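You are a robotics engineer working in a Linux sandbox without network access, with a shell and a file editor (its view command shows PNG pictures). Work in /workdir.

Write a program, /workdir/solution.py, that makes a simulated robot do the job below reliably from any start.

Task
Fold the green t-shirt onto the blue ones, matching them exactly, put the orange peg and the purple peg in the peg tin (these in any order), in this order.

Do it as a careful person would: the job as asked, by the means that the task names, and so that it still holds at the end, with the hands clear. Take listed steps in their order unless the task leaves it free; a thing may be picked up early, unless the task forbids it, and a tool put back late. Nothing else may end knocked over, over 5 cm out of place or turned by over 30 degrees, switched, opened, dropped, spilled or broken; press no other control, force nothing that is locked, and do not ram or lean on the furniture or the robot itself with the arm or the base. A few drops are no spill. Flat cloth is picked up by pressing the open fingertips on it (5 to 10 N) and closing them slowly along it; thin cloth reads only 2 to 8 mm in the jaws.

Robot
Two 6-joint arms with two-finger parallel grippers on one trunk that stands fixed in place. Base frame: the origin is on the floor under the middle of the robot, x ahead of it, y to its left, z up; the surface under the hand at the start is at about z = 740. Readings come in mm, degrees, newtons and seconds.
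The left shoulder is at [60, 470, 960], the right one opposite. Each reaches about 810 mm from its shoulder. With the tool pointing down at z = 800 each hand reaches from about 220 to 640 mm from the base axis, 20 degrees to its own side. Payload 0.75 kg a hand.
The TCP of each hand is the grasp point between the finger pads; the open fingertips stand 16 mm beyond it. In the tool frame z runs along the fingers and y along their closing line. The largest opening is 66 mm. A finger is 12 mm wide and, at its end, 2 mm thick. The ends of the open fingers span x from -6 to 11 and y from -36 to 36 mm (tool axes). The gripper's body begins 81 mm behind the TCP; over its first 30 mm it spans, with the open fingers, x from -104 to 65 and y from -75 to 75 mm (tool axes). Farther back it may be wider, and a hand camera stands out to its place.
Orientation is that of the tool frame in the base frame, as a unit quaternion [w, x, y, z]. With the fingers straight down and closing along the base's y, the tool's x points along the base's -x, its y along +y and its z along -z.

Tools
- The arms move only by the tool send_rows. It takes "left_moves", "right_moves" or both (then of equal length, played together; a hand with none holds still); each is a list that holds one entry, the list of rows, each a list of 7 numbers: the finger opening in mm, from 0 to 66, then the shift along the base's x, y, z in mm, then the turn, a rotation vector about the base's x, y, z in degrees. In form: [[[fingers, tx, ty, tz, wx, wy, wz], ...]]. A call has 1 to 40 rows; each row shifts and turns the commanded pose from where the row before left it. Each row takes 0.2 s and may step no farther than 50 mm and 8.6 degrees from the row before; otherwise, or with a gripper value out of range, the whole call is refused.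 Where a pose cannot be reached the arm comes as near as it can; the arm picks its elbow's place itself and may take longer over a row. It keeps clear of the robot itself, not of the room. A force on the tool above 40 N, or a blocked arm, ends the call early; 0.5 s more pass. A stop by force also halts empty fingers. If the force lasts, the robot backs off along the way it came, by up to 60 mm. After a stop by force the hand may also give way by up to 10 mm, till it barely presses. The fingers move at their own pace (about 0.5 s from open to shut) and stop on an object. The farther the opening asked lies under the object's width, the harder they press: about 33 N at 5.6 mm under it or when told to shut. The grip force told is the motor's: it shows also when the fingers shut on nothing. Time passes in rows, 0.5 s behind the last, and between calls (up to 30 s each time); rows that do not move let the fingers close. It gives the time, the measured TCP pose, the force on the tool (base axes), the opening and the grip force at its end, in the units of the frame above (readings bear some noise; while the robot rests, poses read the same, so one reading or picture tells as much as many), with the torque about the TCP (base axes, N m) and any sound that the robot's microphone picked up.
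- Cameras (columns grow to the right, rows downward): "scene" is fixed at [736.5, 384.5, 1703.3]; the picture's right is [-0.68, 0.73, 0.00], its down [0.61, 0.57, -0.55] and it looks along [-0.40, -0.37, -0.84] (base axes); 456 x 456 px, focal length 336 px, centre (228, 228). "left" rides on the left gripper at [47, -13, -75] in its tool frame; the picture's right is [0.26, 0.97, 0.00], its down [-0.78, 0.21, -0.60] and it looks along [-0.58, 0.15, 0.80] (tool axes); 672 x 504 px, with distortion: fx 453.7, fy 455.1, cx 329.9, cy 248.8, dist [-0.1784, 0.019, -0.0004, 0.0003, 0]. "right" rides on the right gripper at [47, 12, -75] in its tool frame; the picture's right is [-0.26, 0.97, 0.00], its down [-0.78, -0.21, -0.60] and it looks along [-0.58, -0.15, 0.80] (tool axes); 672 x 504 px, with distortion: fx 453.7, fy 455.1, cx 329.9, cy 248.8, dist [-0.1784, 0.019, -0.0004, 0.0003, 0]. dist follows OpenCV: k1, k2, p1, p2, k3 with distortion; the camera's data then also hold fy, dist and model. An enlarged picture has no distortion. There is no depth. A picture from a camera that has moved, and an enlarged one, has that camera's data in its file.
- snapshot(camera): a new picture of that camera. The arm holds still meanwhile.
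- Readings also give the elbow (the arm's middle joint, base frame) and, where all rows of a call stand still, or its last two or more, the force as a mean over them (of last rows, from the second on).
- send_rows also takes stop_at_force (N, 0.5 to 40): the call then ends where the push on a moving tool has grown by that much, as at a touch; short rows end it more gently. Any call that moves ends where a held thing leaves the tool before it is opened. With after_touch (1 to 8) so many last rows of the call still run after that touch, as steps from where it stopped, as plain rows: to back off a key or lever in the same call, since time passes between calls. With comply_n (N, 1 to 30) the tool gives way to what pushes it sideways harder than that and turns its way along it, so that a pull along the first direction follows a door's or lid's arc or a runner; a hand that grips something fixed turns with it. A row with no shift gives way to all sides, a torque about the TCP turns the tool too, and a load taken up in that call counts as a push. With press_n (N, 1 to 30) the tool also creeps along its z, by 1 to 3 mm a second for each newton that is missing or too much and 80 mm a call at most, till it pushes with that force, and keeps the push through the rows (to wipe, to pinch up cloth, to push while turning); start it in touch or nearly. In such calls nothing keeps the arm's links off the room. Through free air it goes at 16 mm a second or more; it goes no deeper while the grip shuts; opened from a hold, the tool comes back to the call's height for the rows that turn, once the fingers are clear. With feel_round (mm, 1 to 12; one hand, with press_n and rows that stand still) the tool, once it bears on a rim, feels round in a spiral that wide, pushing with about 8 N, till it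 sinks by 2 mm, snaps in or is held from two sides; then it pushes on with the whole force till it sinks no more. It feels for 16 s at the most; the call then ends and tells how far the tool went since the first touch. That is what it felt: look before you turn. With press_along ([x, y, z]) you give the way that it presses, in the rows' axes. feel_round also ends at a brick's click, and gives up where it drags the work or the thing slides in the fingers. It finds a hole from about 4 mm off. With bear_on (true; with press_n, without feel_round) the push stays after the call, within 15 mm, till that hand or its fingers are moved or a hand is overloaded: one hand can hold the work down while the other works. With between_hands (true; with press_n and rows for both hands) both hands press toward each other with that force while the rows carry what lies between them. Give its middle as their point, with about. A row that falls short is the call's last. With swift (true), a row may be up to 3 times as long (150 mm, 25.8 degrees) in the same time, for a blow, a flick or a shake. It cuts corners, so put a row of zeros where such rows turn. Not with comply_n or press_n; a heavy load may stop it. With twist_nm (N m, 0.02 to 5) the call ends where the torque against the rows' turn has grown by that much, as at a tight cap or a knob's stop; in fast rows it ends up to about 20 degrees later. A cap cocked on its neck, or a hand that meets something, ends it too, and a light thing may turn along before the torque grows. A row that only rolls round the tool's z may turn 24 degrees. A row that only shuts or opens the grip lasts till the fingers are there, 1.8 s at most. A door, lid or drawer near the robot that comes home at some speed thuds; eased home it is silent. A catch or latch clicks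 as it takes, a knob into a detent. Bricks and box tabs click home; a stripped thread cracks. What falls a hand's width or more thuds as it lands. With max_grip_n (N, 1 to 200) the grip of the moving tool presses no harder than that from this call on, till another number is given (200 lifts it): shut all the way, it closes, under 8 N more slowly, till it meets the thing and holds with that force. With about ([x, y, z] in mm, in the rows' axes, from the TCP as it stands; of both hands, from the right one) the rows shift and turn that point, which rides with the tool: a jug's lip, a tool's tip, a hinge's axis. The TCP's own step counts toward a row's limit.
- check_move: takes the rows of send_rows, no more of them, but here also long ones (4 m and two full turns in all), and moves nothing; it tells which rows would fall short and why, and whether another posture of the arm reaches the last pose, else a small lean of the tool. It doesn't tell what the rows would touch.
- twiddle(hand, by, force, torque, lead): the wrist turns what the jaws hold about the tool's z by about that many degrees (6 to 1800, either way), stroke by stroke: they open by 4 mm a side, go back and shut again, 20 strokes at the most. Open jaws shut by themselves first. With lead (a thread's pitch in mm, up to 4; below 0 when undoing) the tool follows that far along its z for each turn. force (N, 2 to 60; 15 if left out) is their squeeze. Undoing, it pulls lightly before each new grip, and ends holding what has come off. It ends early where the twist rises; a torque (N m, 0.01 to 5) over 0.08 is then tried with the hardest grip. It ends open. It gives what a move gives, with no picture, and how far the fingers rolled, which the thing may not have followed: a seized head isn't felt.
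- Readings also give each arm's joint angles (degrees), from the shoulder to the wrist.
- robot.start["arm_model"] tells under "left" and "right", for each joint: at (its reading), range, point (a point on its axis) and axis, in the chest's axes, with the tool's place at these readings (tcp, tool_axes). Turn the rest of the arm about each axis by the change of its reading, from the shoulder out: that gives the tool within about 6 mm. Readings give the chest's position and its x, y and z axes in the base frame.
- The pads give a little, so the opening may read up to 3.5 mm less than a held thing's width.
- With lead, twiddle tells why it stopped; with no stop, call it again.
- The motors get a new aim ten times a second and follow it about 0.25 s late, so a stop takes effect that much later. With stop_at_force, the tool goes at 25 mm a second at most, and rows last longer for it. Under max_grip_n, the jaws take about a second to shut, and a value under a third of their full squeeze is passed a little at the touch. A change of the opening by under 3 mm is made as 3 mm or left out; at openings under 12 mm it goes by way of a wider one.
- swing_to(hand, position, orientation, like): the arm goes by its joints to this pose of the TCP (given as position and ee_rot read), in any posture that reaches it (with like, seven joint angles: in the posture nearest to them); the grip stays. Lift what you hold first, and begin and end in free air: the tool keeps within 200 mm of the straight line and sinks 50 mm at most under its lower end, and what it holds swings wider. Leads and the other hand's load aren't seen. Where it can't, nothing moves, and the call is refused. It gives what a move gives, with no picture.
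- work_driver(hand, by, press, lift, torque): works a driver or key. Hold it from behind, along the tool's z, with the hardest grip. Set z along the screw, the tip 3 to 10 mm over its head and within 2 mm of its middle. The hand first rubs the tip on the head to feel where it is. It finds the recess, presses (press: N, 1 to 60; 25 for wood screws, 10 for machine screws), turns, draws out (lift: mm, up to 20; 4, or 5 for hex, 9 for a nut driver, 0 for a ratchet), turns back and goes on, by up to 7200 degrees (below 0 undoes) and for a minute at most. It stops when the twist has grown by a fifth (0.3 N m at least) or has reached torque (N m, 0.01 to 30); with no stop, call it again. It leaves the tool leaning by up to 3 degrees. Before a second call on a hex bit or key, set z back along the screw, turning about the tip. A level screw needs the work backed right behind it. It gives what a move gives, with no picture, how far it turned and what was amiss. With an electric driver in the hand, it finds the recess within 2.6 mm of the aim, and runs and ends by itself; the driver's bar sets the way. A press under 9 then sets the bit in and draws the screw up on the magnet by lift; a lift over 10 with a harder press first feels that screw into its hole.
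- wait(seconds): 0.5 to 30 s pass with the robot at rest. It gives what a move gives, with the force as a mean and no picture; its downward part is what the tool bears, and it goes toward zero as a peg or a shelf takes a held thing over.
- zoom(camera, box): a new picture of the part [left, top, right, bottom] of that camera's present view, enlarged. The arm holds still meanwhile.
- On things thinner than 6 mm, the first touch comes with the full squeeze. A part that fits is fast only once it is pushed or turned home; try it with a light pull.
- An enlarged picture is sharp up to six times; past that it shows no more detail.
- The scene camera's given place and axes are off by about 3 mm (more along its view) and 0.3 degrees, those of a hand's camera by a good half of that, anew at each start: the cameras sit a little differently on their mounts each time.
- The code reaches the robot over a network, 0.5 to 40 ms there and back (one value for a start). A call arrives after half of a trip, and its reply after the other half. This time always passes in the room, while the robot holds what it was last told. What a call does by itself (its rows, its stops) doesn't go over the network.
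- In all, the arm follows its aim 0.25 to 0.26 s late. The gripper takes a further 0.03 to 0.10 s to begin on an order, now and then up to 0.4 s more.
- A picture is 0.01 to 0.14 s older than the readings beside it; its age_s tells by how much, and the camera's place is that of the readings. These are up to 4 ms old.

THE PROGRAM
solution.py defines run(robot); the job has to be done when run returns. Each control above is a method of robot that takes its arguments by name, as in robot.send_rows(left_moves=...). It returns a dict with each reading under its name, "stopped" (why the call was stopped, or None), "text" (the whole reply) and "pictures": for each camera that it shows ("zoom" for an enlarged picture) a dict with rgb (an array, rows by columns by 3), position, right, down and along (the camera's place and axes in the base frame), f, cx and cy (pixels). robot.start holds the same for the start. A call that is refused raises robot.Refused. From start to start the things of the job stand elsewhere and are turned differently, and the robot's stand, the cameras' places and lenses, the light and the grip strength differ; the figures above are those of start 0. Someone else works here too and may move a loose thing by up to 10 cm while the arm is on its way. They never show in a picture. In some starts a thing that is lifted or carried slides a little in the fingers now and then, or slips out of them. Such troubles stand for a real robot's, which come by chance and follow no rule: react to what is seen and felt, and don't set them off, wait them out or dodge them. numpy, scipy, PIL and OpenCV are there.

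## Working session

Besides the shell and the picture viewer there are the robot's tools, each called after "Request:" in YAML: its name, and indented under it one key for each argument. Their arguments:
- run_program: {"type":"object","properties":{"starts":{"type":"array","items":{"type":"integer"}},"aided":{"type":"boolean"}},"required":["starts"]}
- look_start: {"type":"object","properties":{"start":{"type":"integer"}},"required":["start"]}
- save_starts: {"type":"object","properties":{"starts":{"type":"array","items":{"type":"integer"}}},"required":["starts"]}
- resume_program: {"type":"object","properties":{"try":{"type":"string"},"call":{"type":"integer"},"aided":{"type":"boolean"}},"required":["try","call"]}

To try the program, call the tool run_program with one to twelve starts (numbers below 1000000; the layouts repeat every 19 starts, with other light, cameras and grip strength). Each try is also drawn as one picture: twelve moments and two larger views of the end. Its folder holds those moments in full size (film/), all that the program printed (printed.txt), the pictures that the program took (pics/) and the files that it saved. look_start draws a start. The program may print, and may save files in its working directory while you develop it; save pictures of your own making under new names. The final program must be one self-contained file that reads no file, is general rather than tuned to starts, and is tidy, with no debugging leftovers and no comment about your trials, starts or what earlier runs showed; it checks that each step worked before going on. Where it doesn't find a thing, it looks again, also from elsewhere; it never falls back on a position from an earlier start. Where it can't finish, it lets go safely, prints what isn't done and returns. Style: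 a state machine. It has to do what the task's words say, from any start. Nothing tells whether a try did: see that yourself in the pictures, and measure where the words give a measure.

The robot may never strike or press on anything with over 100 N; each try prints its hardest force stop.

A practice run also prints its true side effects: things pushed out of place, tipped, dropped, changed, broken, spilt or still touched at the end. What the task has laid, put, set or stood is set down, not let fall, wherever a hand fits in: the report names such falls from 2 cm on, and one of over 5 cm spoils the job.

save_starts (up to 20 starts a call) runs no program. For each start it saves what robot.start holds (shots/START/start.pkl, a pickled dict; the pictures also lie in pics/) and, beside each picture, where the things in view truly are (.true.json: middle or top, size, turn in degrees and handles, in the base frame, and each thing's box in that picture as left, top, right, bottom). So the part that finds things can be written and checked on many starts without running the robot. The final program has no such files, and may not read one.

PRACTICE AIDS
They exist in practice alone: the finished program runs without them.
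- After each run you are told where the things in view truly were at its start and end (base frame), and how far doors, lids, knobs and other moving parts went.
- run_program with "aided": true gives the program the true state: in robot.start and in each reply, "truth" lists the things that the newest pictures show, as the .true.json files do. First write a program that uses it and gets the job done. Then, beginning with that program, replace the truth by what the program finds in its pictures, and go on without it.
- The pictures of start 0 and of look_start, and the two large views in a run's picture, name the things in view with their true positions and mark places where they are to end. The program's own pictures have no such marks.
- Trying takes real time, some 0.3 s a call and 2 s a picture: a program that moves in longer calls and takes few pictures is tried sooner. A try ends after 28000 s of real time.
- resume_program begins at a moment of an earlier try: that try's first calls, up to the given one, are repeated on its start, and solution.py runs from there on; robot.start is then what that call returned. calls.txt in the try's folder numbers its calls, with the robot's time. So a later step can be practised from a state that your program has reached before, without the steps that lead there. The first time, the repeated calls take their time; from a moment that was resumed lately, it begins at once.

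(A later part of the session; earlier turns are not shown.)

```bash
cd /workdir; cat dev/p1_base.py dev/p3_move.py
```

```text
"""Fold the green t-shirt onto the pile of blue ones, then put both pegs in the tin.

Lengths are in mm and angles in degrees, in the robot's base frame unless said otherwise.
"""
from collections import Counter
from contextlib import suppress
from dataclasses import dataclass
from enum import Enum, auto
from itertools import zip_longest

import cv2
import numpy as np
from scipy.optimize import least_squares
from scipy.spatial.transform import Rotation

TABLE = 740.0
UP = np.array([0.0, 0.0, 1.0])
SIDE = {"left": 1, "right": -1}
BODY_FRONT, BODY_HEIGHTS = 180.0, (776.0, 840.0)  # the robot's trunk overhangs the table


class Trouble(Exception):
    """The job cannot be carried on."""


class Stopped(Exception):
    """A move ended early: the tool met something, or what it held slipped out."""


# ---------------------------------------------------------------- geometry

def way(angle):
    """The level unit vector at this angle from the base's x."""
    return np.array([np.cos(np.radians(angle)), np.sin(np.radians(angle)), 0.0])


def bearing(vector):
    return float(np.degrees(np.arctan2(vector[1], vector[0])))


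def wrap(angle, period=360):
    return (angle + period / 2) % period - period / 2


def spot(x, y, height=0.0):
    return np.array([x, y, TABLE + height])


def tilt(lean, toward):
    """The rotation that swings downward fingers by lean toward a direction."""
    return Rotation.from_rotvec(np.radians(lean) * way(toward - 90))


def fingers_down(yaw=0.0, lean=0.0, toward=0.0):
    """Fingers pointing down and closing across the direction yaw, then leaned."""
    return tilt(lean, toward) * Rotation.from_euler("yz", [180, yaw], degrees=True)


@dataclass
class Frame:
    """A thing's own axes on the table: u along its yaw, v to the left of that."""
    x: float
    y: float
    yaw: float

    def at(self, u, v, height=0.0):
        return spot(self.x, self.y, height) + u * way(self.yaw) + v * way(self.yaw + 90)

    def axes(self):
        return np.array([way(self.yaw)[:2], way(self.yaw + 90)[:2]])

    def to_base(self, points):
        return np.asarray(points) @ self.axes() + (self.x, self.y)

    def to_own(self, points):
        return (np.asarray(points)[..., :2] - (self.x, self.y)) @ self.axes().T

    def shifted(self, by):
        return Frame(self.x + by[0], self.y + by[1], self.yaw)

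    def near(self, other, gap, angle):
        """Whether another frame lies as this one does, end for end or not."""
        return (np.hypot(self.x - other.x, self.y - other.y) < gap
                and abs(wrap(self.yaw - other.yaw, 180)) < angle)


def from_polygon(points, polygon):
    """For each point: how far it lies outside a clockwise polygon, and the nearest side's way."""
    sides = np.roll(polygon, -1, axis=0) - polygon
    lengths = np.linalg.norm(sides, axis=1) + 1e-9
    ways = sides / lengths[:, None]
    offsets = np.asarray(points, float)[:, None, :2] - polygon
    along = np.clip((offsets * ways).sum(-1), 0, lengths)
    gaps = np.linalg.norm(offsets - along[..., None] * ways, axis=-1)
    across = ways[:, 0] * offsets[..., 1] - ways[:, 1] * offsets[..., 0]
    nearest = (gaps - 1e-6 * np.abs(across)).argmin(1)
    each = np.arange(len(offsets))
    return np.copysign(gaps[each, nearest], across[each, nearest]), ways[nearest]


# ---------------------------------------------------------------- moving

FINGERTIPS = np.array([0.0, 0.0, 16.0])                 # from the TCP, in tool axes
CAMERA = np.array([47.0, 0.0, -75.0])
CLEAR_SIGHT = np.array([-0.36, 0.0, 0.93])              # the camera's line of sight past the fingers
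FINGER = np.array([(x, y, z) for xs, ys, z in (((-8, 13), (-2, 5), 18), ((-14, 20), (-2, 20), -15),
                                               ((-36, 30), (-2, 44), -56)) for x in xs for y in ys])
HELD_PEG = np.array([(x, y, z) for x in (-65, 65) for y in (-12, 12) for z in (-2, 22)])
WRIST_BEHIND_TIPS, WRIST_REACH = 216.0, 584.0
JOINTS = [0, 1, 3, 4, 5, 6]                             # those of the seven readings that move
DEAD_BAND = np.array([0.2, 1.25, 0.9, 0.1, 0.4, 0.1])   # how far each joint trails its command
HAND_CORNERS = np.array([(x, y, z) for z in (-97, -127) for x, y in
                         ((25, 75), (25, -75), (-25, 75), (-25, -75), (65, 0), (-104, 0))])


@dataclass
class Step:
    """Where a hand's fingertips go next; what is left out stays as it is."""
    tip: np.ndarray = None
    turn: Rotation = None
    opening: float = None
    rows: int = 1         # at least so many
    stride: float = 35.0  # mm a row at most


class Arm:
    """One arm: its readings, and rows that allow for its soft, sticking joints."""

    def __init__(self, hand, start):
        model, chest = start["arm_model"][hand], np.array(start["chest position"])
        self.hand = hand
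        self.zero = np.array(model["at"])[JOINTS]
        self.limits = np.array(model["range"])[JOINTS]
        self.pivots = np.array(model["point"])[JOINTS] + chest
        self.axes = np.array(model["axis"])[JOINTS]
        self.axes /= np.linalg.norm(self.axes, axis=1)[:, None]
        self.tcp = np.array(model["tcp"]) + chest
        self.tool = Rotation.from_matrix(np.array(model["tool_axes"]).T).as_matrix()
        self.shoulder = self.pivots[1]
        self.offsets = np.zeros(6)  # true joint angles less their readings
        self.read(start)
        self.opening = float(np.clip(self.width, 0, 66))
        self.start_afresh()

    def read(self, reply):
        w, x, y, z = reply[self.hand + "_ee_rot"]
        turn = Rotation.from_quat([x, y, z, w])
        tip = np.array(reply[self.hand + "_position"]) + turn.apply(FINGERTIPS)
        self.joints = self.offsets + self.solve(tip, turn, np.array(reply[self.hand + "_joint angles"])[JOINTS])
        self.tip, self.turn = self.pose(self.joints)
        self.width = reply[self.hand + "_width"]
        self.push = reply[self.hand + "_wrist_force"][2]

    def start_afresh(self):
        """Take the measured pose for the commanded one, as the robot does after a stop."""
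        self.aim, self.aim_turn, self.aim_joints = self.tip.copy(), self.turn, self.joints.copy()
        self.sent, axes, _ = self.forward(self.joints - self.offsets)
        self.sent_turn = Rotation.from_matrix(axes)
        self.slack, self.bias, self.behind = np.zeros(6), np.zeros(6), False

    def allow_for(self, offsets):
        change, self.offsets = offsets - self.offsets, offsets
        self.joints, self.aim_joints = self.joints + change, self.aim_joints + change
        self.tip, self.turn = self.pose(self.joints)
        self.aim, self.aim_turn = self.pose(self.aim_joints)

    def forward(self, joints):
        """The TCP, the tool's axes and the Jacobian at these joint angles."""
        turn, shift, axes, pivots = np.eye(3), np.zeros(3), [], []
        own_turns = Rotation.from_rotvec(self.axes * np.radians(joints - self.zero)[:, None])
        for axis, pivot, own in zip(self.axes, self.pivots, own_turns.as_matrix()):
            axes.append(turn @ axis)
            pivots.append(turn @ pivot + shift)
            shift, turn = shift + turn @ (pivot - own @ pivot), turn @ own
        tcp, axes = turn @ self.tcp + shift, np.array(axes)
        return tcp, turn @ self.tool, np.vstack([np.cross(axes, tcp - pivots).T, 200 * axes.T])

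    def pose(self, joints):
        tcp, axes, _ = self.forward(joints)
        return tcp + axes @ FINGERTIPS, Rotation.from_matrix(axes)

    def camera_error(self, eye, readings, offsets):
        """The shift and turn from where the hand's camera is read to be to where it is."""
        (read_tip, read_turn), (tip, turn) = self.pose(readings), self.pose(readings + offsets)
        turn = turn * read_turn.inv()
        return tip + turn.apply(eye - read_tip) - eye, turn

    def solve(self, tip, turn, joints):
        """Joint angles for a pose of the fingertips, found from these on."""
        goal, goal_axes = tip - turn.apply(FINGERTIPS), turn.as_matrix()
        for _ in range(30):
            tcp, axes, jacobian = self.forward(joints)
            miss = np.r_[goal - tcp, 200 * Rotation.from_matrix(goal_axes @ axes.T).as_rotvec()]
            if np.linalg.norm(miss) < 0.1:
                break
            step = np.degrees(np.linalg.solve(jacobian.T @ jacobian + 25 * np.eye(6),
                                              jacobian.T @ miss))
            joints = joints + step * min(1, 15 / np.abs(step).max())
            joints = np.clip(joints, self.limits[:, 0] + 3, self.limits[:, 1] - 3)
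        return joints

    def holds(self, thinnest, thickest=30.0):
        return self.opening == 0 and thinnest < self.width < thickest

    def heading(self, tip):
        return bearing(tip - self.shoulder)

    def within_reach(self, tip, turn):
        """The pose, leaned away from the shoulder as far as it takes to reach tip, or nearly."""
        heading = self.heading(tip)
        for effort in range(80):
            near, leaned = tip - max(effort - 54, 0) * way(heading), tilt(min(effort, 54), heading) * turn
            wrist = near - leaned.apply([0, 0, WRIST_BEHIND_TIPS])
            if np.linalg.norm(wrist - self.shoulder) <= WRIST_REACH:
                return near, leaned
        raise Trouble(f"the {self.hand} hand cannot reach {np.round(tip)}")

    def give(self):
        """By how many mm a newton of downward push bends the arm at its aim."""
        return (np.linalg.norm((self.aim - self.shoulder)[:2]) / 550) ** 3

    def row(self, tip, turn, opening):
        """The row that takes the fingertips on to this pose."""
        joints = self.solve(*self.within_reach(tip, turn), self.aim_joints)
        self.slack = np.clip(self.slack + (joints - self.aim_joints) / 0.4, -1, 1)
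        self.aim, self.aim_turn, self.aim_joints, self.opening = tip, turn, joints, opening
        tcp, axes, _ = self.forward(joints - self.offsets + DEAD_BAND * self.slack + self.bias)
        shift = tcp - self.sent
        twist = (Rotation.from_matrix(axes) * self.sent_turn.inv()).as_rotvec(degrees=True)
        excess = max(np.linalg.norm(shift) / 49.5, np.linalg.norm(twist) / 8.5, 1)
        shift, twist, self.behind = shift / excess, twist / excess, excess > 1
        self.sent = self.sent + shift
        self.sent_turn = Rotation.from_rotvec(twist, degrees=True) * self.sent_turn
        return [float(value) for value in (opening, *shift, *twist)]

    def rows_needed(self, step):
        far = 0 if step.tip is None else np.linalg.norm(step.tip - self.aim)
        angle = 0 if step.turn is None else np.degrees((step.turn * self.aim_turn.inv()).magnitude())
        return int(np.ceil(max(step.rows, far / step.stride, angle / 7)))

    def rows(self, step, count):
        tip, turn, opening = self.aim, self.aim_turn, self.opening
        shift = np.zeros(3) if step.tip is None else step.tip - tip
        twist = np.zeros(3) if step.turn is None else (step.turn * turn.inv()).as_rotvec()
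        widening = 0 if step.opening is None else step.opening - opening
        return [self.row(tip + t * shift, Rotation.from_rotvec(t * twist) * turn, opening + t * widening)
                for t in np.arange(1, count + 1) / count]

    def note_press(self):
        """A press has moved the command: it now lies below the touch by the arm's give."""
        sunk = UP * (self.tip[2] - max(self.push - 3, 0) * self.give() - self.aim[2])
        self.aim, self.sent = self.aim + sunk, self.sent + sunk
        self.aim_joints = self.solve(*self.within_reach(self.aim, self.aim_turn), self.aim_joints)

    def hides(self, tip, eye, points):
        """The share of the points that the arm would hide from eye, pointing down at tip."""
        out, wrist = way(self.heading(tip)), tip + WRIST_BEHIND_TIPS * UP
        span = wrist - self.shoulder
        apart = np.linalg.norm(span)
        rise = (UP * (span @ out) - out * span[2]) / apart
        elbow = self.shoulder + span / 2 + rise * np.sqrt(max(303 ** 2 - apart ** 2 / 4, 0))
        parts = [(p, 60) for a, b in ((self.shoulder, elbow), (elbow, wrist))
                 for p in np.linspace(a, b, 7)]
        parts += [(tip + 35 * UP, 50), (tip + 120 * UP, 95), (tip + 125 * UP + 80 * out, 55)]
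        rays = (points - eye) / np.linalg.norm(points - eye, axis=1)[:, None]
        return np.any([np.linalg.norm(np.cross(rays, p - eye), axis=1) < r for p, r in parts], 0).mean()


def clears_body(tip, turn):
    """Whether the gripper keeps off the robot's trunk in this pose."""
    corners = tip + turn.apply(HAND_CORNERS)
    return not np.any((corners[:, 0] < BODY_FRONT + 18) & (corners[:, 2] < BODY_HEIGHTS[1] + 18))


class Rig:
    """Both arms and the cameras."""

    def __init__(self, robot):
        self.robot = robot
        self.scene = robot.start["pictures"]["scene"]
        self.scene_error = np.zeros(3), Rotation.identity()
        self.arm = {hand: Arm(hand, robot.start) for hand in SIDE}

    def play(self, paths, settle=False, press=None):
        """Play a list of steps for each hand.

        With settle, the miss at the end, in free air, is allowed for in later moves.
        With press, the tool keeps pushing down with that many newtons.
        """
        arms = [self.arm[hand] for hand in paths]
        rows = {arm.hand: [] for arm in arms}
        for steps in zip_longest(*paths.values(), fillvalue=Step()):
            count = max(arm.rows_needed(step) for arm, step in zip(arms, steps))
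            for arm, step in zip(arms, steps):
                rows[arm.hand] += arm.rows(step, count)
        while any(arm.behind for arm in arms):
            for arm in arms:
                rows[arm.hand] += arm.rows(Step(), 1)
        options = {"press_n": press, "press_along": [0, 0, -1]} if press else {}
        for first in range(0, len(rows[arms[0].hand]), 40):
            moves = {hand + "_moves": [own[first:first + 40]] for hand, own in rows.items()}
            reply = self.robot.send_rows(**moves, **options)
            for arm in self.arm.values():
                arm.read(reply)
            if reply["stopped"]:
                for arm in arms:
                    arm.start_afresh()
                raise Stopped(reply["stopped"])
        for arm in arms:
            if press:
                arm.note_press()
            elif settle and np.abs(arm.aim_joints - arm.joints).max() < 4:
                arm.bias += 0.7 * np.clip(arm.aim_joints - arm.joints, -2, 2)

    def move(self, hand, *steps, **options):
        self.play({hand: steps}, **options)

    def route(self, hand, tip, turn, opening=None, height=110.0):
        """Steps that go over everything on the table to a pose in free air."""
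        arm = self.arm[hand]
        level = max(TABLE + height, min(arm.aim[2], tip[2]))
        steps = []
        if np.linalg.norm((tip - arm.aim)[:2]) > 60:
            if arm.aim[2] < level - 5:
                steps.append(Step(np.r_[arm.aim[:2], level]))
            over = np.r_[tip[:2], max(level, tip[2])]
            steps += self.swing(arm, steps[0].tip if steps else arm.aim, over, turn)
        return steps + [Step(tip, turn, opening, rows=2, stride=25)]

    def travel(self, hand, *pose, **options):
        self.play({hand: self.route(hand, *pose, **options)}, settle=True)

    @staticmethod
    def swing(arm, start, end, turn):
        """Steps along a line that turn the wrist the way its range allows."""
        def split(rotation):
            along = rotation.apply([0, 0, 1])
            lean = tilt(np.degrees(np.arccos(min(-along[2], 1))), bearing(along))
            return lean.as_rotvec(), bearing((lean.inv() * rotation).apply([-1, 0, 0]))

        (lean0, yaw0), (lean1, yaw1) = split(arm.aim_turn), split(turn)
        rolled = arm.heading(start) + SIDE[arm.hand] * arm.aim_joints[-1]
        yaw0 = rolled + wrap(yaw0 - rolled)
        yaw1 = arm.heading(end) + wrap(yaw1 - arm.heading(end))
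        count = 1 + int(abs(yaw1 - yaw0) // 60)
        return [Step(start + t * (end - start), Rotation.from_rotvec(lean0 + t * (lean1 - lean0))
                     * fingers_down(yaw0 + t * (yaw1 - yaw0)), stride=45)
                for t in np.arange(1, count + 1) / count]

    def park(self, region):
        """Raise the hands to their own sides, where they hide least of a region."""
        points = np.array([spot(x, y, 10) for x in np.linspace(*region[:2], 9)
                           for y in np.linspace(*region[2:], 9)])
        routes = {}
        for hand, arm in self.arm.items():
            places = [arm.shoulder - 20 * UP + reach * way(SIDE[hand] * angle)
                      for angle in (-45, -20, 0, 20, 45) for reach in (330, 430)]
            place = min(places, key=lambda p: arm.hides(p, self.scene["position"], points)
                        + np.linalg.norm(p - arm.aim) / 50000)
            if np.linalg.norm(place - arm.aim) > 1:
                routes[hand] = self.route(hand, place, fingers_down(arm.heading(place)))
        if routes:
            self.play(routes, settle=True)

    def scene_view(self, region, height):
        corners = project(self.scene, [spot(x, y, height) for x in region[:2] for y in region[2:]])
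        size = np.array(self.scene["rgb"].shape[1::-1])
        low, high = np.clip(corners.min(0), 0, size), np.clip(corners.max(0), 0, size)
        half = np.clip((high - low).max(), 60, size.min()) / 2
        middle = np.clip((low + high) / 2, half, size - half)
        box = [int(edge) for edge in (*(middle - half), *(middle + half))]
        picture = self.robot.zoom(camera="scene", box=box)["pictures"]["zoom"]
        return TopView(corrected(picture, *self.scene_error), region, height)

    def overhead_view(self, hand, region, height):
        """The view from a hand's camera held straight over the middle of a region."""
        middle = spot(np.mean(region[:2]), np.mean(region[2:]), height + 370)
        yaw = self.arm[hand].heading(middle) + SIDE[hand] * 150
        turn = fingers_down(yaw, 33, yaw + 180)
        self.travel(hand, middle + turn.apply(FINGERTIPS - CAMERA), turn, opening=66)
        return self.hand_view(hand, region, height)

    def hand_view(self, hand, region, height):
        """The view from a hand's camera, with the fingers and what they hold blacked out."""
        arm, picture = self.arm[hand], self.robot.snapshot(camera=hand)["pictures"][hand]
        error = arm.camera_error(np.array(picture["position"]), arm.joints - arm.offsets, arm.offsets)
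        picture = corrected(picture, *error)
        picture["rgb"] = np.array(picture["rgb"])
        fingers = [(FINGER + (0, arm.width / 2, 0)) * (1, side, 1) for side in (1, -1)]
        for part in fingers if arm.opening else fingers + [HELD_PEG]:
            pixels = project(picture, arm.tip + arm.turn.apply(part - FINGERTIPS))
            cv2.fillConvexPoly(picture["rgb"], cv2.convexHull(np.int32(pixels)), 0)
        return TopView(picture, region, height)

    def calibrate(self, sightings, frame):
        """Find the joints' offsets and the scene camera's error that make all sightings of the
        open shirt agree, and allow for them from now on. False if they cannot be made to agree."""
        def split(values):
            return (dict(zip(SIDE, values[:12].reshape(2, 6))),
                    (values[12:15], Rotation.from_rotvec(values[15:18], degrees=True)))

        def gaps(values):
            offsets, scene_error = split(values)
            outline = Frame(*values[18:] + (frame.x, frame.y, frame.yaw)).to_base(open_shape())
            for hand, readings, eye, rays in sightings:
                shift, turn = self.arm[hand].camera_error(eye, readings, offsets[hand]) if hand else scene_error
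                turned = turn.apply(rays)
                points = eye + shift + turned * (rays[:, 2:] - shift[2]) / turned[:, 2:]
                yield from_polygon(points, outline)[0]

        def misses(values, scale):
            return np.r_[scale * np.arctan(np.concatenate(list(gaps(values))) / scale) / 3, values / usual]

        usual = np.repeat([1.2, 2.5, 1.2, 2.5, 3, 0.25, 10], 3)
        values = np.zeros(len(usual))
        for scale in (30, 4):
            values = least_squares(misses, values, x_scale=usual, max_nfev=15, args=(scale,)).x
        if np.mean([np.mean(np.abs(own) < 4) > 0.7 for own in gaps(values)]) < 0.8:
            return False
        offsets, self.scene_error = split(values)
        for hand, arm in self.arm.items():
            arm.allow_for(offsets[hand])
        return True
```

```bash
cd /workdir; cat dev/p2_see.py
```

```text
# ---------------------------------------------------------------- the things' shapes

SHIRT_LENGTH = 451.0
SHIRT_MIDDLE = 235.0
NECK = [(440, 65), (451, 54), (440, 35), (434, 12)]
OPEN_SIDE = [(0, 166.5), (264, 167), (247, 203), (337, 258), (346, 252), (409, 140)]
FOLDED_LENGTH, FOLDED_WIDTH = 229.0, 189.0


def mirrored(left, right=None):
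    """A clockwise outline from its left half, listed from back to front."""
    return np.array(left + [(u, -v) for u, v in reversed(right or left)], float)


@dataclass
class Solid:
    """A thing whose outline, in its own frame, stands between two heights."""
    outline: np.ndarray
    low: float
    high: float
    grounds: tuple = ("wood",)

    @property
    def size(self):
        return np.ptp(self.outline, axis=0)


PILE = Solid(mirrored([(-112, 72), (-100, 85), (82, 88), (95, 62), (106, 50), (97, 22)]), 7, 36)
TIN = Solid(mirrored([(-64, 35), (-57, 42), (57, 42), (64, 35)]), 4, 45)
PEG = Solid(mirrored([(-43, 7.5), (43, 7.5)]), 3, 13, ("wood", "green", "blue"))


def folded_side(near, far):
    """A side folded in, by its half width at the hem and at the shoulder."""
    return [(0, near), (440 - (far - 65) * 0.42, far)]


def open_shape():
    """The shirt's outline in its own frame: u from the hem to the collar."""
    return mirrored(OPEN_SIDE + NECK)


def one_side_shape(near, far):
    return mirrored(OPEN_SIDE + NECK, folded_side(near, far) + NECK)


def strip_shape(near, far):
    return mirrored(folded_side(near, far) + NECK)


def packet_shape(half_width):
    """The fully folded shirt, about its middle."""
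    collar = [(u - SHIRT_LENGTH + FOLDED_LENGTH / 2, v)
              for u, v in folded_side(0, half_width)[1:] + NECK]
    return mirrored([(-FOLDED_LENGTH / 2, half_width)] + collar)


@dataclass
class Stage:
    """A stage of the folding: the outline, how many half widths it takes, its edges' heights."""
    shape: callable
    widths: int
    heights: tuple


OPEN = Stage(open_shape, 0, (2, 4))
ONE_SIDE = Stage(one_side_shape, 2, (3, 7))
STRIP = Stage(strip_shape, 2, (5, 13))
PACKET = Stage(packet_shape, 1, (6, 19))


# ---------------------------------------------------------------- seeing

def project(picture, points):
    """The pixels at which points show in a picture (far outside it if they don't)."""
    rays = np.asarray(points, float) - picture["position"]
    depth = np.maximum(rays @ picture["along"], 1e-3)
    x, y = rays @ picture["right"] / depth, rays @ picture["down"] / depth
    if picture.get("dist") is not None:
        k1, k2, p1, p2, k3 = picture["dist"]
        r2 = np.minimum(x * x + y * y, 1.6)
        gain = 1 + r2 * (k1 + r2 * (k2 + r2 * k3))
        x, y = (x * gain + 2 * p1 * x * y + p2 * (r2 + 2 * x * x),
                y * gain + 2 * p2 * x * y + p1 * (r2 + 2 * y * y))
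    return np.stack([picture["cx"] + picture["f"] * x,
                     picture["cy"] + picture.get("fy", picture["f"]) * y], -1)


def corrected(picture, shift, turn):
    """The picture with its camera's place and axes put right."""
    axes = {name: turn.apply(np.array(picture[name], float)) for name in ("right", "down", "along")}
    return {**picture, **axes, "position": picture["position"] + shift}


def around(point, reach):
    """A square region of the table: (least x, most x, least y, most y)."""
    return point[0] - reach, point[0] + reach, point[1] - reach, point[1] + reach


def distance_to(mask):
    return cv2.distanceTransform(np.uint8(~mask), cv2.DIST_L2, 3)


class TopView:
    """A picture redrawn from straight above, a pixel to the mm, and sorted by colour."""

    def __init__(self, picture, region, height):
        self.eye = np.asarray(picture["position"], float)
        self.z = TABLE + height
        x, y = np.mgrid[region[0]:region[1], region[2]:region[3]]
        self.corner = np.array([region[0], region[2]])
        pixels = np.float32(project(picture, np.dstack([x, y, np.full(x.shape, self.z)])) - 0.5)
        size = np.array(picture["rgb"].shape[1::-1])
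        seen = ((pixels > 1) & (pixels < size - 2)).all(-1)
        for z in BODY_HEIGHTS:
            seen &= x + (self.eye[0] - x) * max(z - self.z, 0) / (self.eye[2] - self.z) > BODY_FRONT
        pixels = np.clip(pixels, 0, size - 1).astype(np.float32)
        self.rgb = cv2.remap(picture["rgb"], pixels, None, cv2.INTER_LINEAR)
        smooth = cv2.GaussianBlur(np.float32(self.rgb) / 255, (0, 0), 1.0)
        hue, depth, light = cv2.split(cv2.cvtColor(smooth, cv2.COLOR_RGB2HSV))
        self.hue = hue = (hue + 25) % 360 - 25

        def tint(low, high, least_depth, least_light):
            return seen & (hue > low) & (hue < high) & (depth > least_depth) & (light > least_light)

        lit_wood = tint(24, 66, 0.2, 0.42)

        def of_wood(values, otherwise):
            return np.median(values[lit_wood]) if lit_wood.any() else otherwise

        redness = np.log((smooth[..., 0] + 0.02) / (smooth[..., 1] + 0.02))
        shade = np.clip((0.92 - light / of_wood(light, 0.8)) / 0.22, 0, 1)
        ruddy = redness > of_wood(redness, 0.2) + 0.19 + 0.12 * shade
        usual = of_wood(depth, 0.4)
        self.colour = {
            "green": tint(72, 165, 0.25, 0.09),
            "blue": tint(195, 240, 0.24, 0.07),
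            "purple": tint(250, 335, 0.22, 0.12),
            "red": tint(-25, 14, 0.45, 0.12),
            "orange": tint(5, 36, 0.45, 0.2) & ruddy,
            "wood": tint(13, 66, 0.55 * usual, 0.42) | tint(13, 66, 0.8 * usual, 0.16),
        }

    def patches(self, colour, least_area):
        """The patches of a colour, holes filled, the largest first."""
        mask = cv2.morphologyEx(np.uint8(self.colour[colour]), cv2.MORPH_OPEN, np.ones((3, 3)))
        mask = cv2.morphologyEx(mask, cv2.MORPH_CLOSE, np.ones((5, 5)))
        rims = cv2.findContours(mask, cv2.RETR_EXTERNAL, cv2.CHAIN_APPROX_NONE)[0]
        rims = sorted((r for r in rims if cv2.contourArea(r) >= least_area),
                      key=cv2.contourArea, reverse=True)
        return [cv2.drawContours(np.zeros_like(mask), [r], -1, 1, -1) > 0 for r in rims]

    def all_patches(self, colour, least_area):
        return np.any([np.zeros(self.hue.shape, bool), *self.patches(colour, least_area)], axis=0)

    def points(self, mask):
        return np.argwhere(mask) + self.corner

    def rim(self, patch, grounds=("wood",)):
        """Points where a patch truly ends: not where the robot or the picture's edge cuts it."""
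        ground = np.any([self.colour[g] for g in grounds], axis=0) & ~patch
        ground = cv2.morphologyEx(np.uint8(ground), cv2.MORPH_OPEN, np.ones((4, 4))) > 0
        to_patch, to_ground = distance_to(patch), distance_to(ground)
        own = to_patch <= to_ground
        return self.points(own & (distance_to(~own) < 1.2) & (to_ground < 7)).astype(float)

    def silhouette(self, solid, frame):
        """The outline that a solid has in this view: each side from its foot or from its top."""
        corners = frame.to_base(solid.outline)
        ends = np.stack([corners, np.roll(corners, -1, axis=0)], 1) - self.eye[:2]
        (ax, ay), (bx, by) = ends.transpose(1, 2, 0)
        height = np.where(ay * bx > ax * by, solid.high, solid.low)
        scale = (self.eye[2] - self.z) / (self.eye[2] - TABLE - height)
        return (self.eye[:2] + ends * scale[:, None, None]).reshape(-1, 2)


@dataclass
class Fit:
    """An outline laid over rim points."""
    values: np.ndarray  # x, y, yaw and whatever else was left free
    share: float        # of the points that lie on the outline
    hold: float         # mm of rim that fix it in its loosest direction

    @property
    def frame(self):
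        return Frame(*self.values[:3])


def fit_outline(points, outline, guesses, near=6.0):
    """Lay outline(*values) over the points from each guess; all its sides may shrink a little."""
    if len(points) < 36:
        return Fit(np.array(guesses[0], float), 0.0, 0.0)
    every = max(3.0, len(points) / 250)
    points = np.random.default_rng(0).permutation(points)[:int(len(points) / every)]

    def misses(values, guess):
        gaps = from_polygon(points, outline(*values[:-1]))[0] - values[-1]
        return np.r_[gaps, 0.03 * (values[:-1] - guess), [0.15 * values[-1]] * 100]

    results = []
    for guess in guesses:
        values = np.r_[guess, 0.0]
        for scale in (4 * near, near / 2):
            result = least_squares(misses, values, loss="cauchy", f_scale=scale,
                                   max_nfev=30, args=(guess,))
            values = result.x
        results.append(result)
    best = min(results, key=lambda result: result.cost).x
    gaps, ways = from_polygon(points, outline(*best[:-1]))
    on = ways[np.abs(gaps - best[-1]) < near]
    return Fit(best[:-1], len(on) / len(points), every * np.linalg.eigvalsh(on.T @ on)[0])


def see_solid(view, colour, solid, yaws=None):
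    """The frame of a solid of this colour, or None. Without yaws it may lie any way."""
    length, width = solid.size
    for patch in view.patches(colour, length * width / 4)[:4]:
        points = view.points(patch)
        if len(points) > 3.5 * length * width:
            continue
        axis = bearing(np.linalg.eigh(np.cov(points.T))[1][:, 1])
        guesses = [(*(points.mean(0) + shift * way(yaw)[:2]), yaw)
                   for yaw in yaws or (axis, axis + 45, axis + 90, axis + 135) for shift in (-20, 20)]
        fit = fit_outline(view.rim(patch, solid.grounds),
                          lambda *v: view.silhouette(solid, Frame(*v)), guesses, min(7, width / 3.5))
        if fit.share > 0.6 and fit.hold > width / 4:
            return Frame(*fit.values[:2], wrap(fit.values[2], 180))
    return None


def see_peg(view, colour):
    return see_solid(view, colour, PEG)


def see_pile(view):
    return see_solid(view, "blue", PILE, yaws=(-15, 15))


def see_tin(view):
    return see_solid(view, "red", TIN)


def see_tin_again(view, tin):
    """The tin's frame from the part of it that shows past the fingers, or None if it has gone."""
    fit = fit_outline(view.rim(view.all_patches("red", 120)),
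                      lambda *v: view.silhouette(TIN, Frame(*v)), [(tin.x, tin.y, tin.yaw)], near=4.0)
    return fit.frame if fit.share > 0.7 and fit.hold > 12 and fit.frame.near(tin, 25, 12) else None


def see_in_tin(view, tin, colour):
    """Whether a peg shows through the tin's mouth, in a view drawn at the height of its rim."""
    peg, red = view.colour[colour], view.colour["red"]
    if colour == "orange" and red.any():
        peg = peg & (view.hue > np.median(view.hue[red]) + 7)
    points = view.points(cv2.morphologyEx(np.uint8(peg), cv2.MORPH_OPEN, np.ones((3, 3))) > 0)
    return (np.abs(tin.to_own(points)) < TIN.size / 2 - 4).all(1).sum() > 120


def see_overhang(view, pile):
    """How far the green reaches past each of the pile's four edges, or None if it isn't on it."""
    patches = view.patches("green", 1500)
    points = pile.to_own(view.points(patches[0])) if patches else np.zeros((0, 2))
    half = np.array([FOLDED_LENGTH, FOLDED_WIDTH]) / 2
    if (np.abs(points) < half).all(1).sum() < half.prod():
        return None
    return np.r_[-half - points.min(0), points.max(0) - half]


def shirt_rim(view):
    return view.rim(view.all_patches("green", 1500), ("wood", "blue"))


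def rays_to_rim(view, most):
    """Rays from the camera to points on the shirt's rim, leaving out those seen at a slant."""
    rim = shirt_rim(view)
    rays = np.c_[rim, np.full(len(rim), view.z)] - view.eye
    rays = rays[np.linalg.norm(rays, axis=1) < -2 * rays[:, 2]]
    return np.random.default_rng(0).permutation(rays)[:most]


@dataclass
class Shirt:
    """The shirt as it lies: its stage, frame and half widths, and how much of its rim fits those."""
    stage: Stage
    frame: Frame
    widths: np.ndarray
    share: float

    def outline(self):
        return self.frame.to_base(self.stage.shape(*self.widths))

    def half_width(self, u):
        return float(np.interp(u, *self.stage.shape(*self.widths)[:2].T))


def see_shirt(view, stage):
    """The shirt, taken to be at this stage, or None if too little of it shows."""
    def outline(x, y, yaw, *widths):
        return view.silhouette(Solid(stage.shape(*widths), *stage.heights), Frame(x, y, yaw))

    points = shirt_rim(view)
    if len(points) < 180:
        return None
    widths = [FOLDED_WIDTH / 2] * stage.widths
    usual = stage.shape(*widths)
    centre = (usual.min(0) + usual.max(0)) / 2
    middle = (points.min(0) + points.max(0)) / 2
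    guesses = [(*(middle - Frame(0, 0, yaw).to_base(centre)), yaw, *widths) for yaw in (-15, 0, 15)]
    fit = fit_outline(points, outline, guesses, near=8.0)
    return Shirt(stage, fit.frame, fit.values[3:], fit.share) if fit.hold > 40 else None


def see_edge(view, edge, inward):
    """The shift from the point edge to where the shirt's rim runs in a close view, or None."""
    depth, along = Frame(*edge[:2], inward).to_own(shirt_rim(view)).T
    near = (np.abs(along) < 40) & (np.abs(depth) < 45)
    return np.median(depth[near]) * way(inward) if near.sum() > 15 else None


def see_shift(view, outline):
    """The shift from the outline to where the shirt's rim runs in a close view, or None."""
    fit = fit_outline(shirt_rim(view), lambda x, y: outline + (x, y), [(0.0, 0.0)])
    return np.r_[fit.values, 0] if fit.share > 0.5 and np.linalg.norm(fit.values) < 40 else None
```

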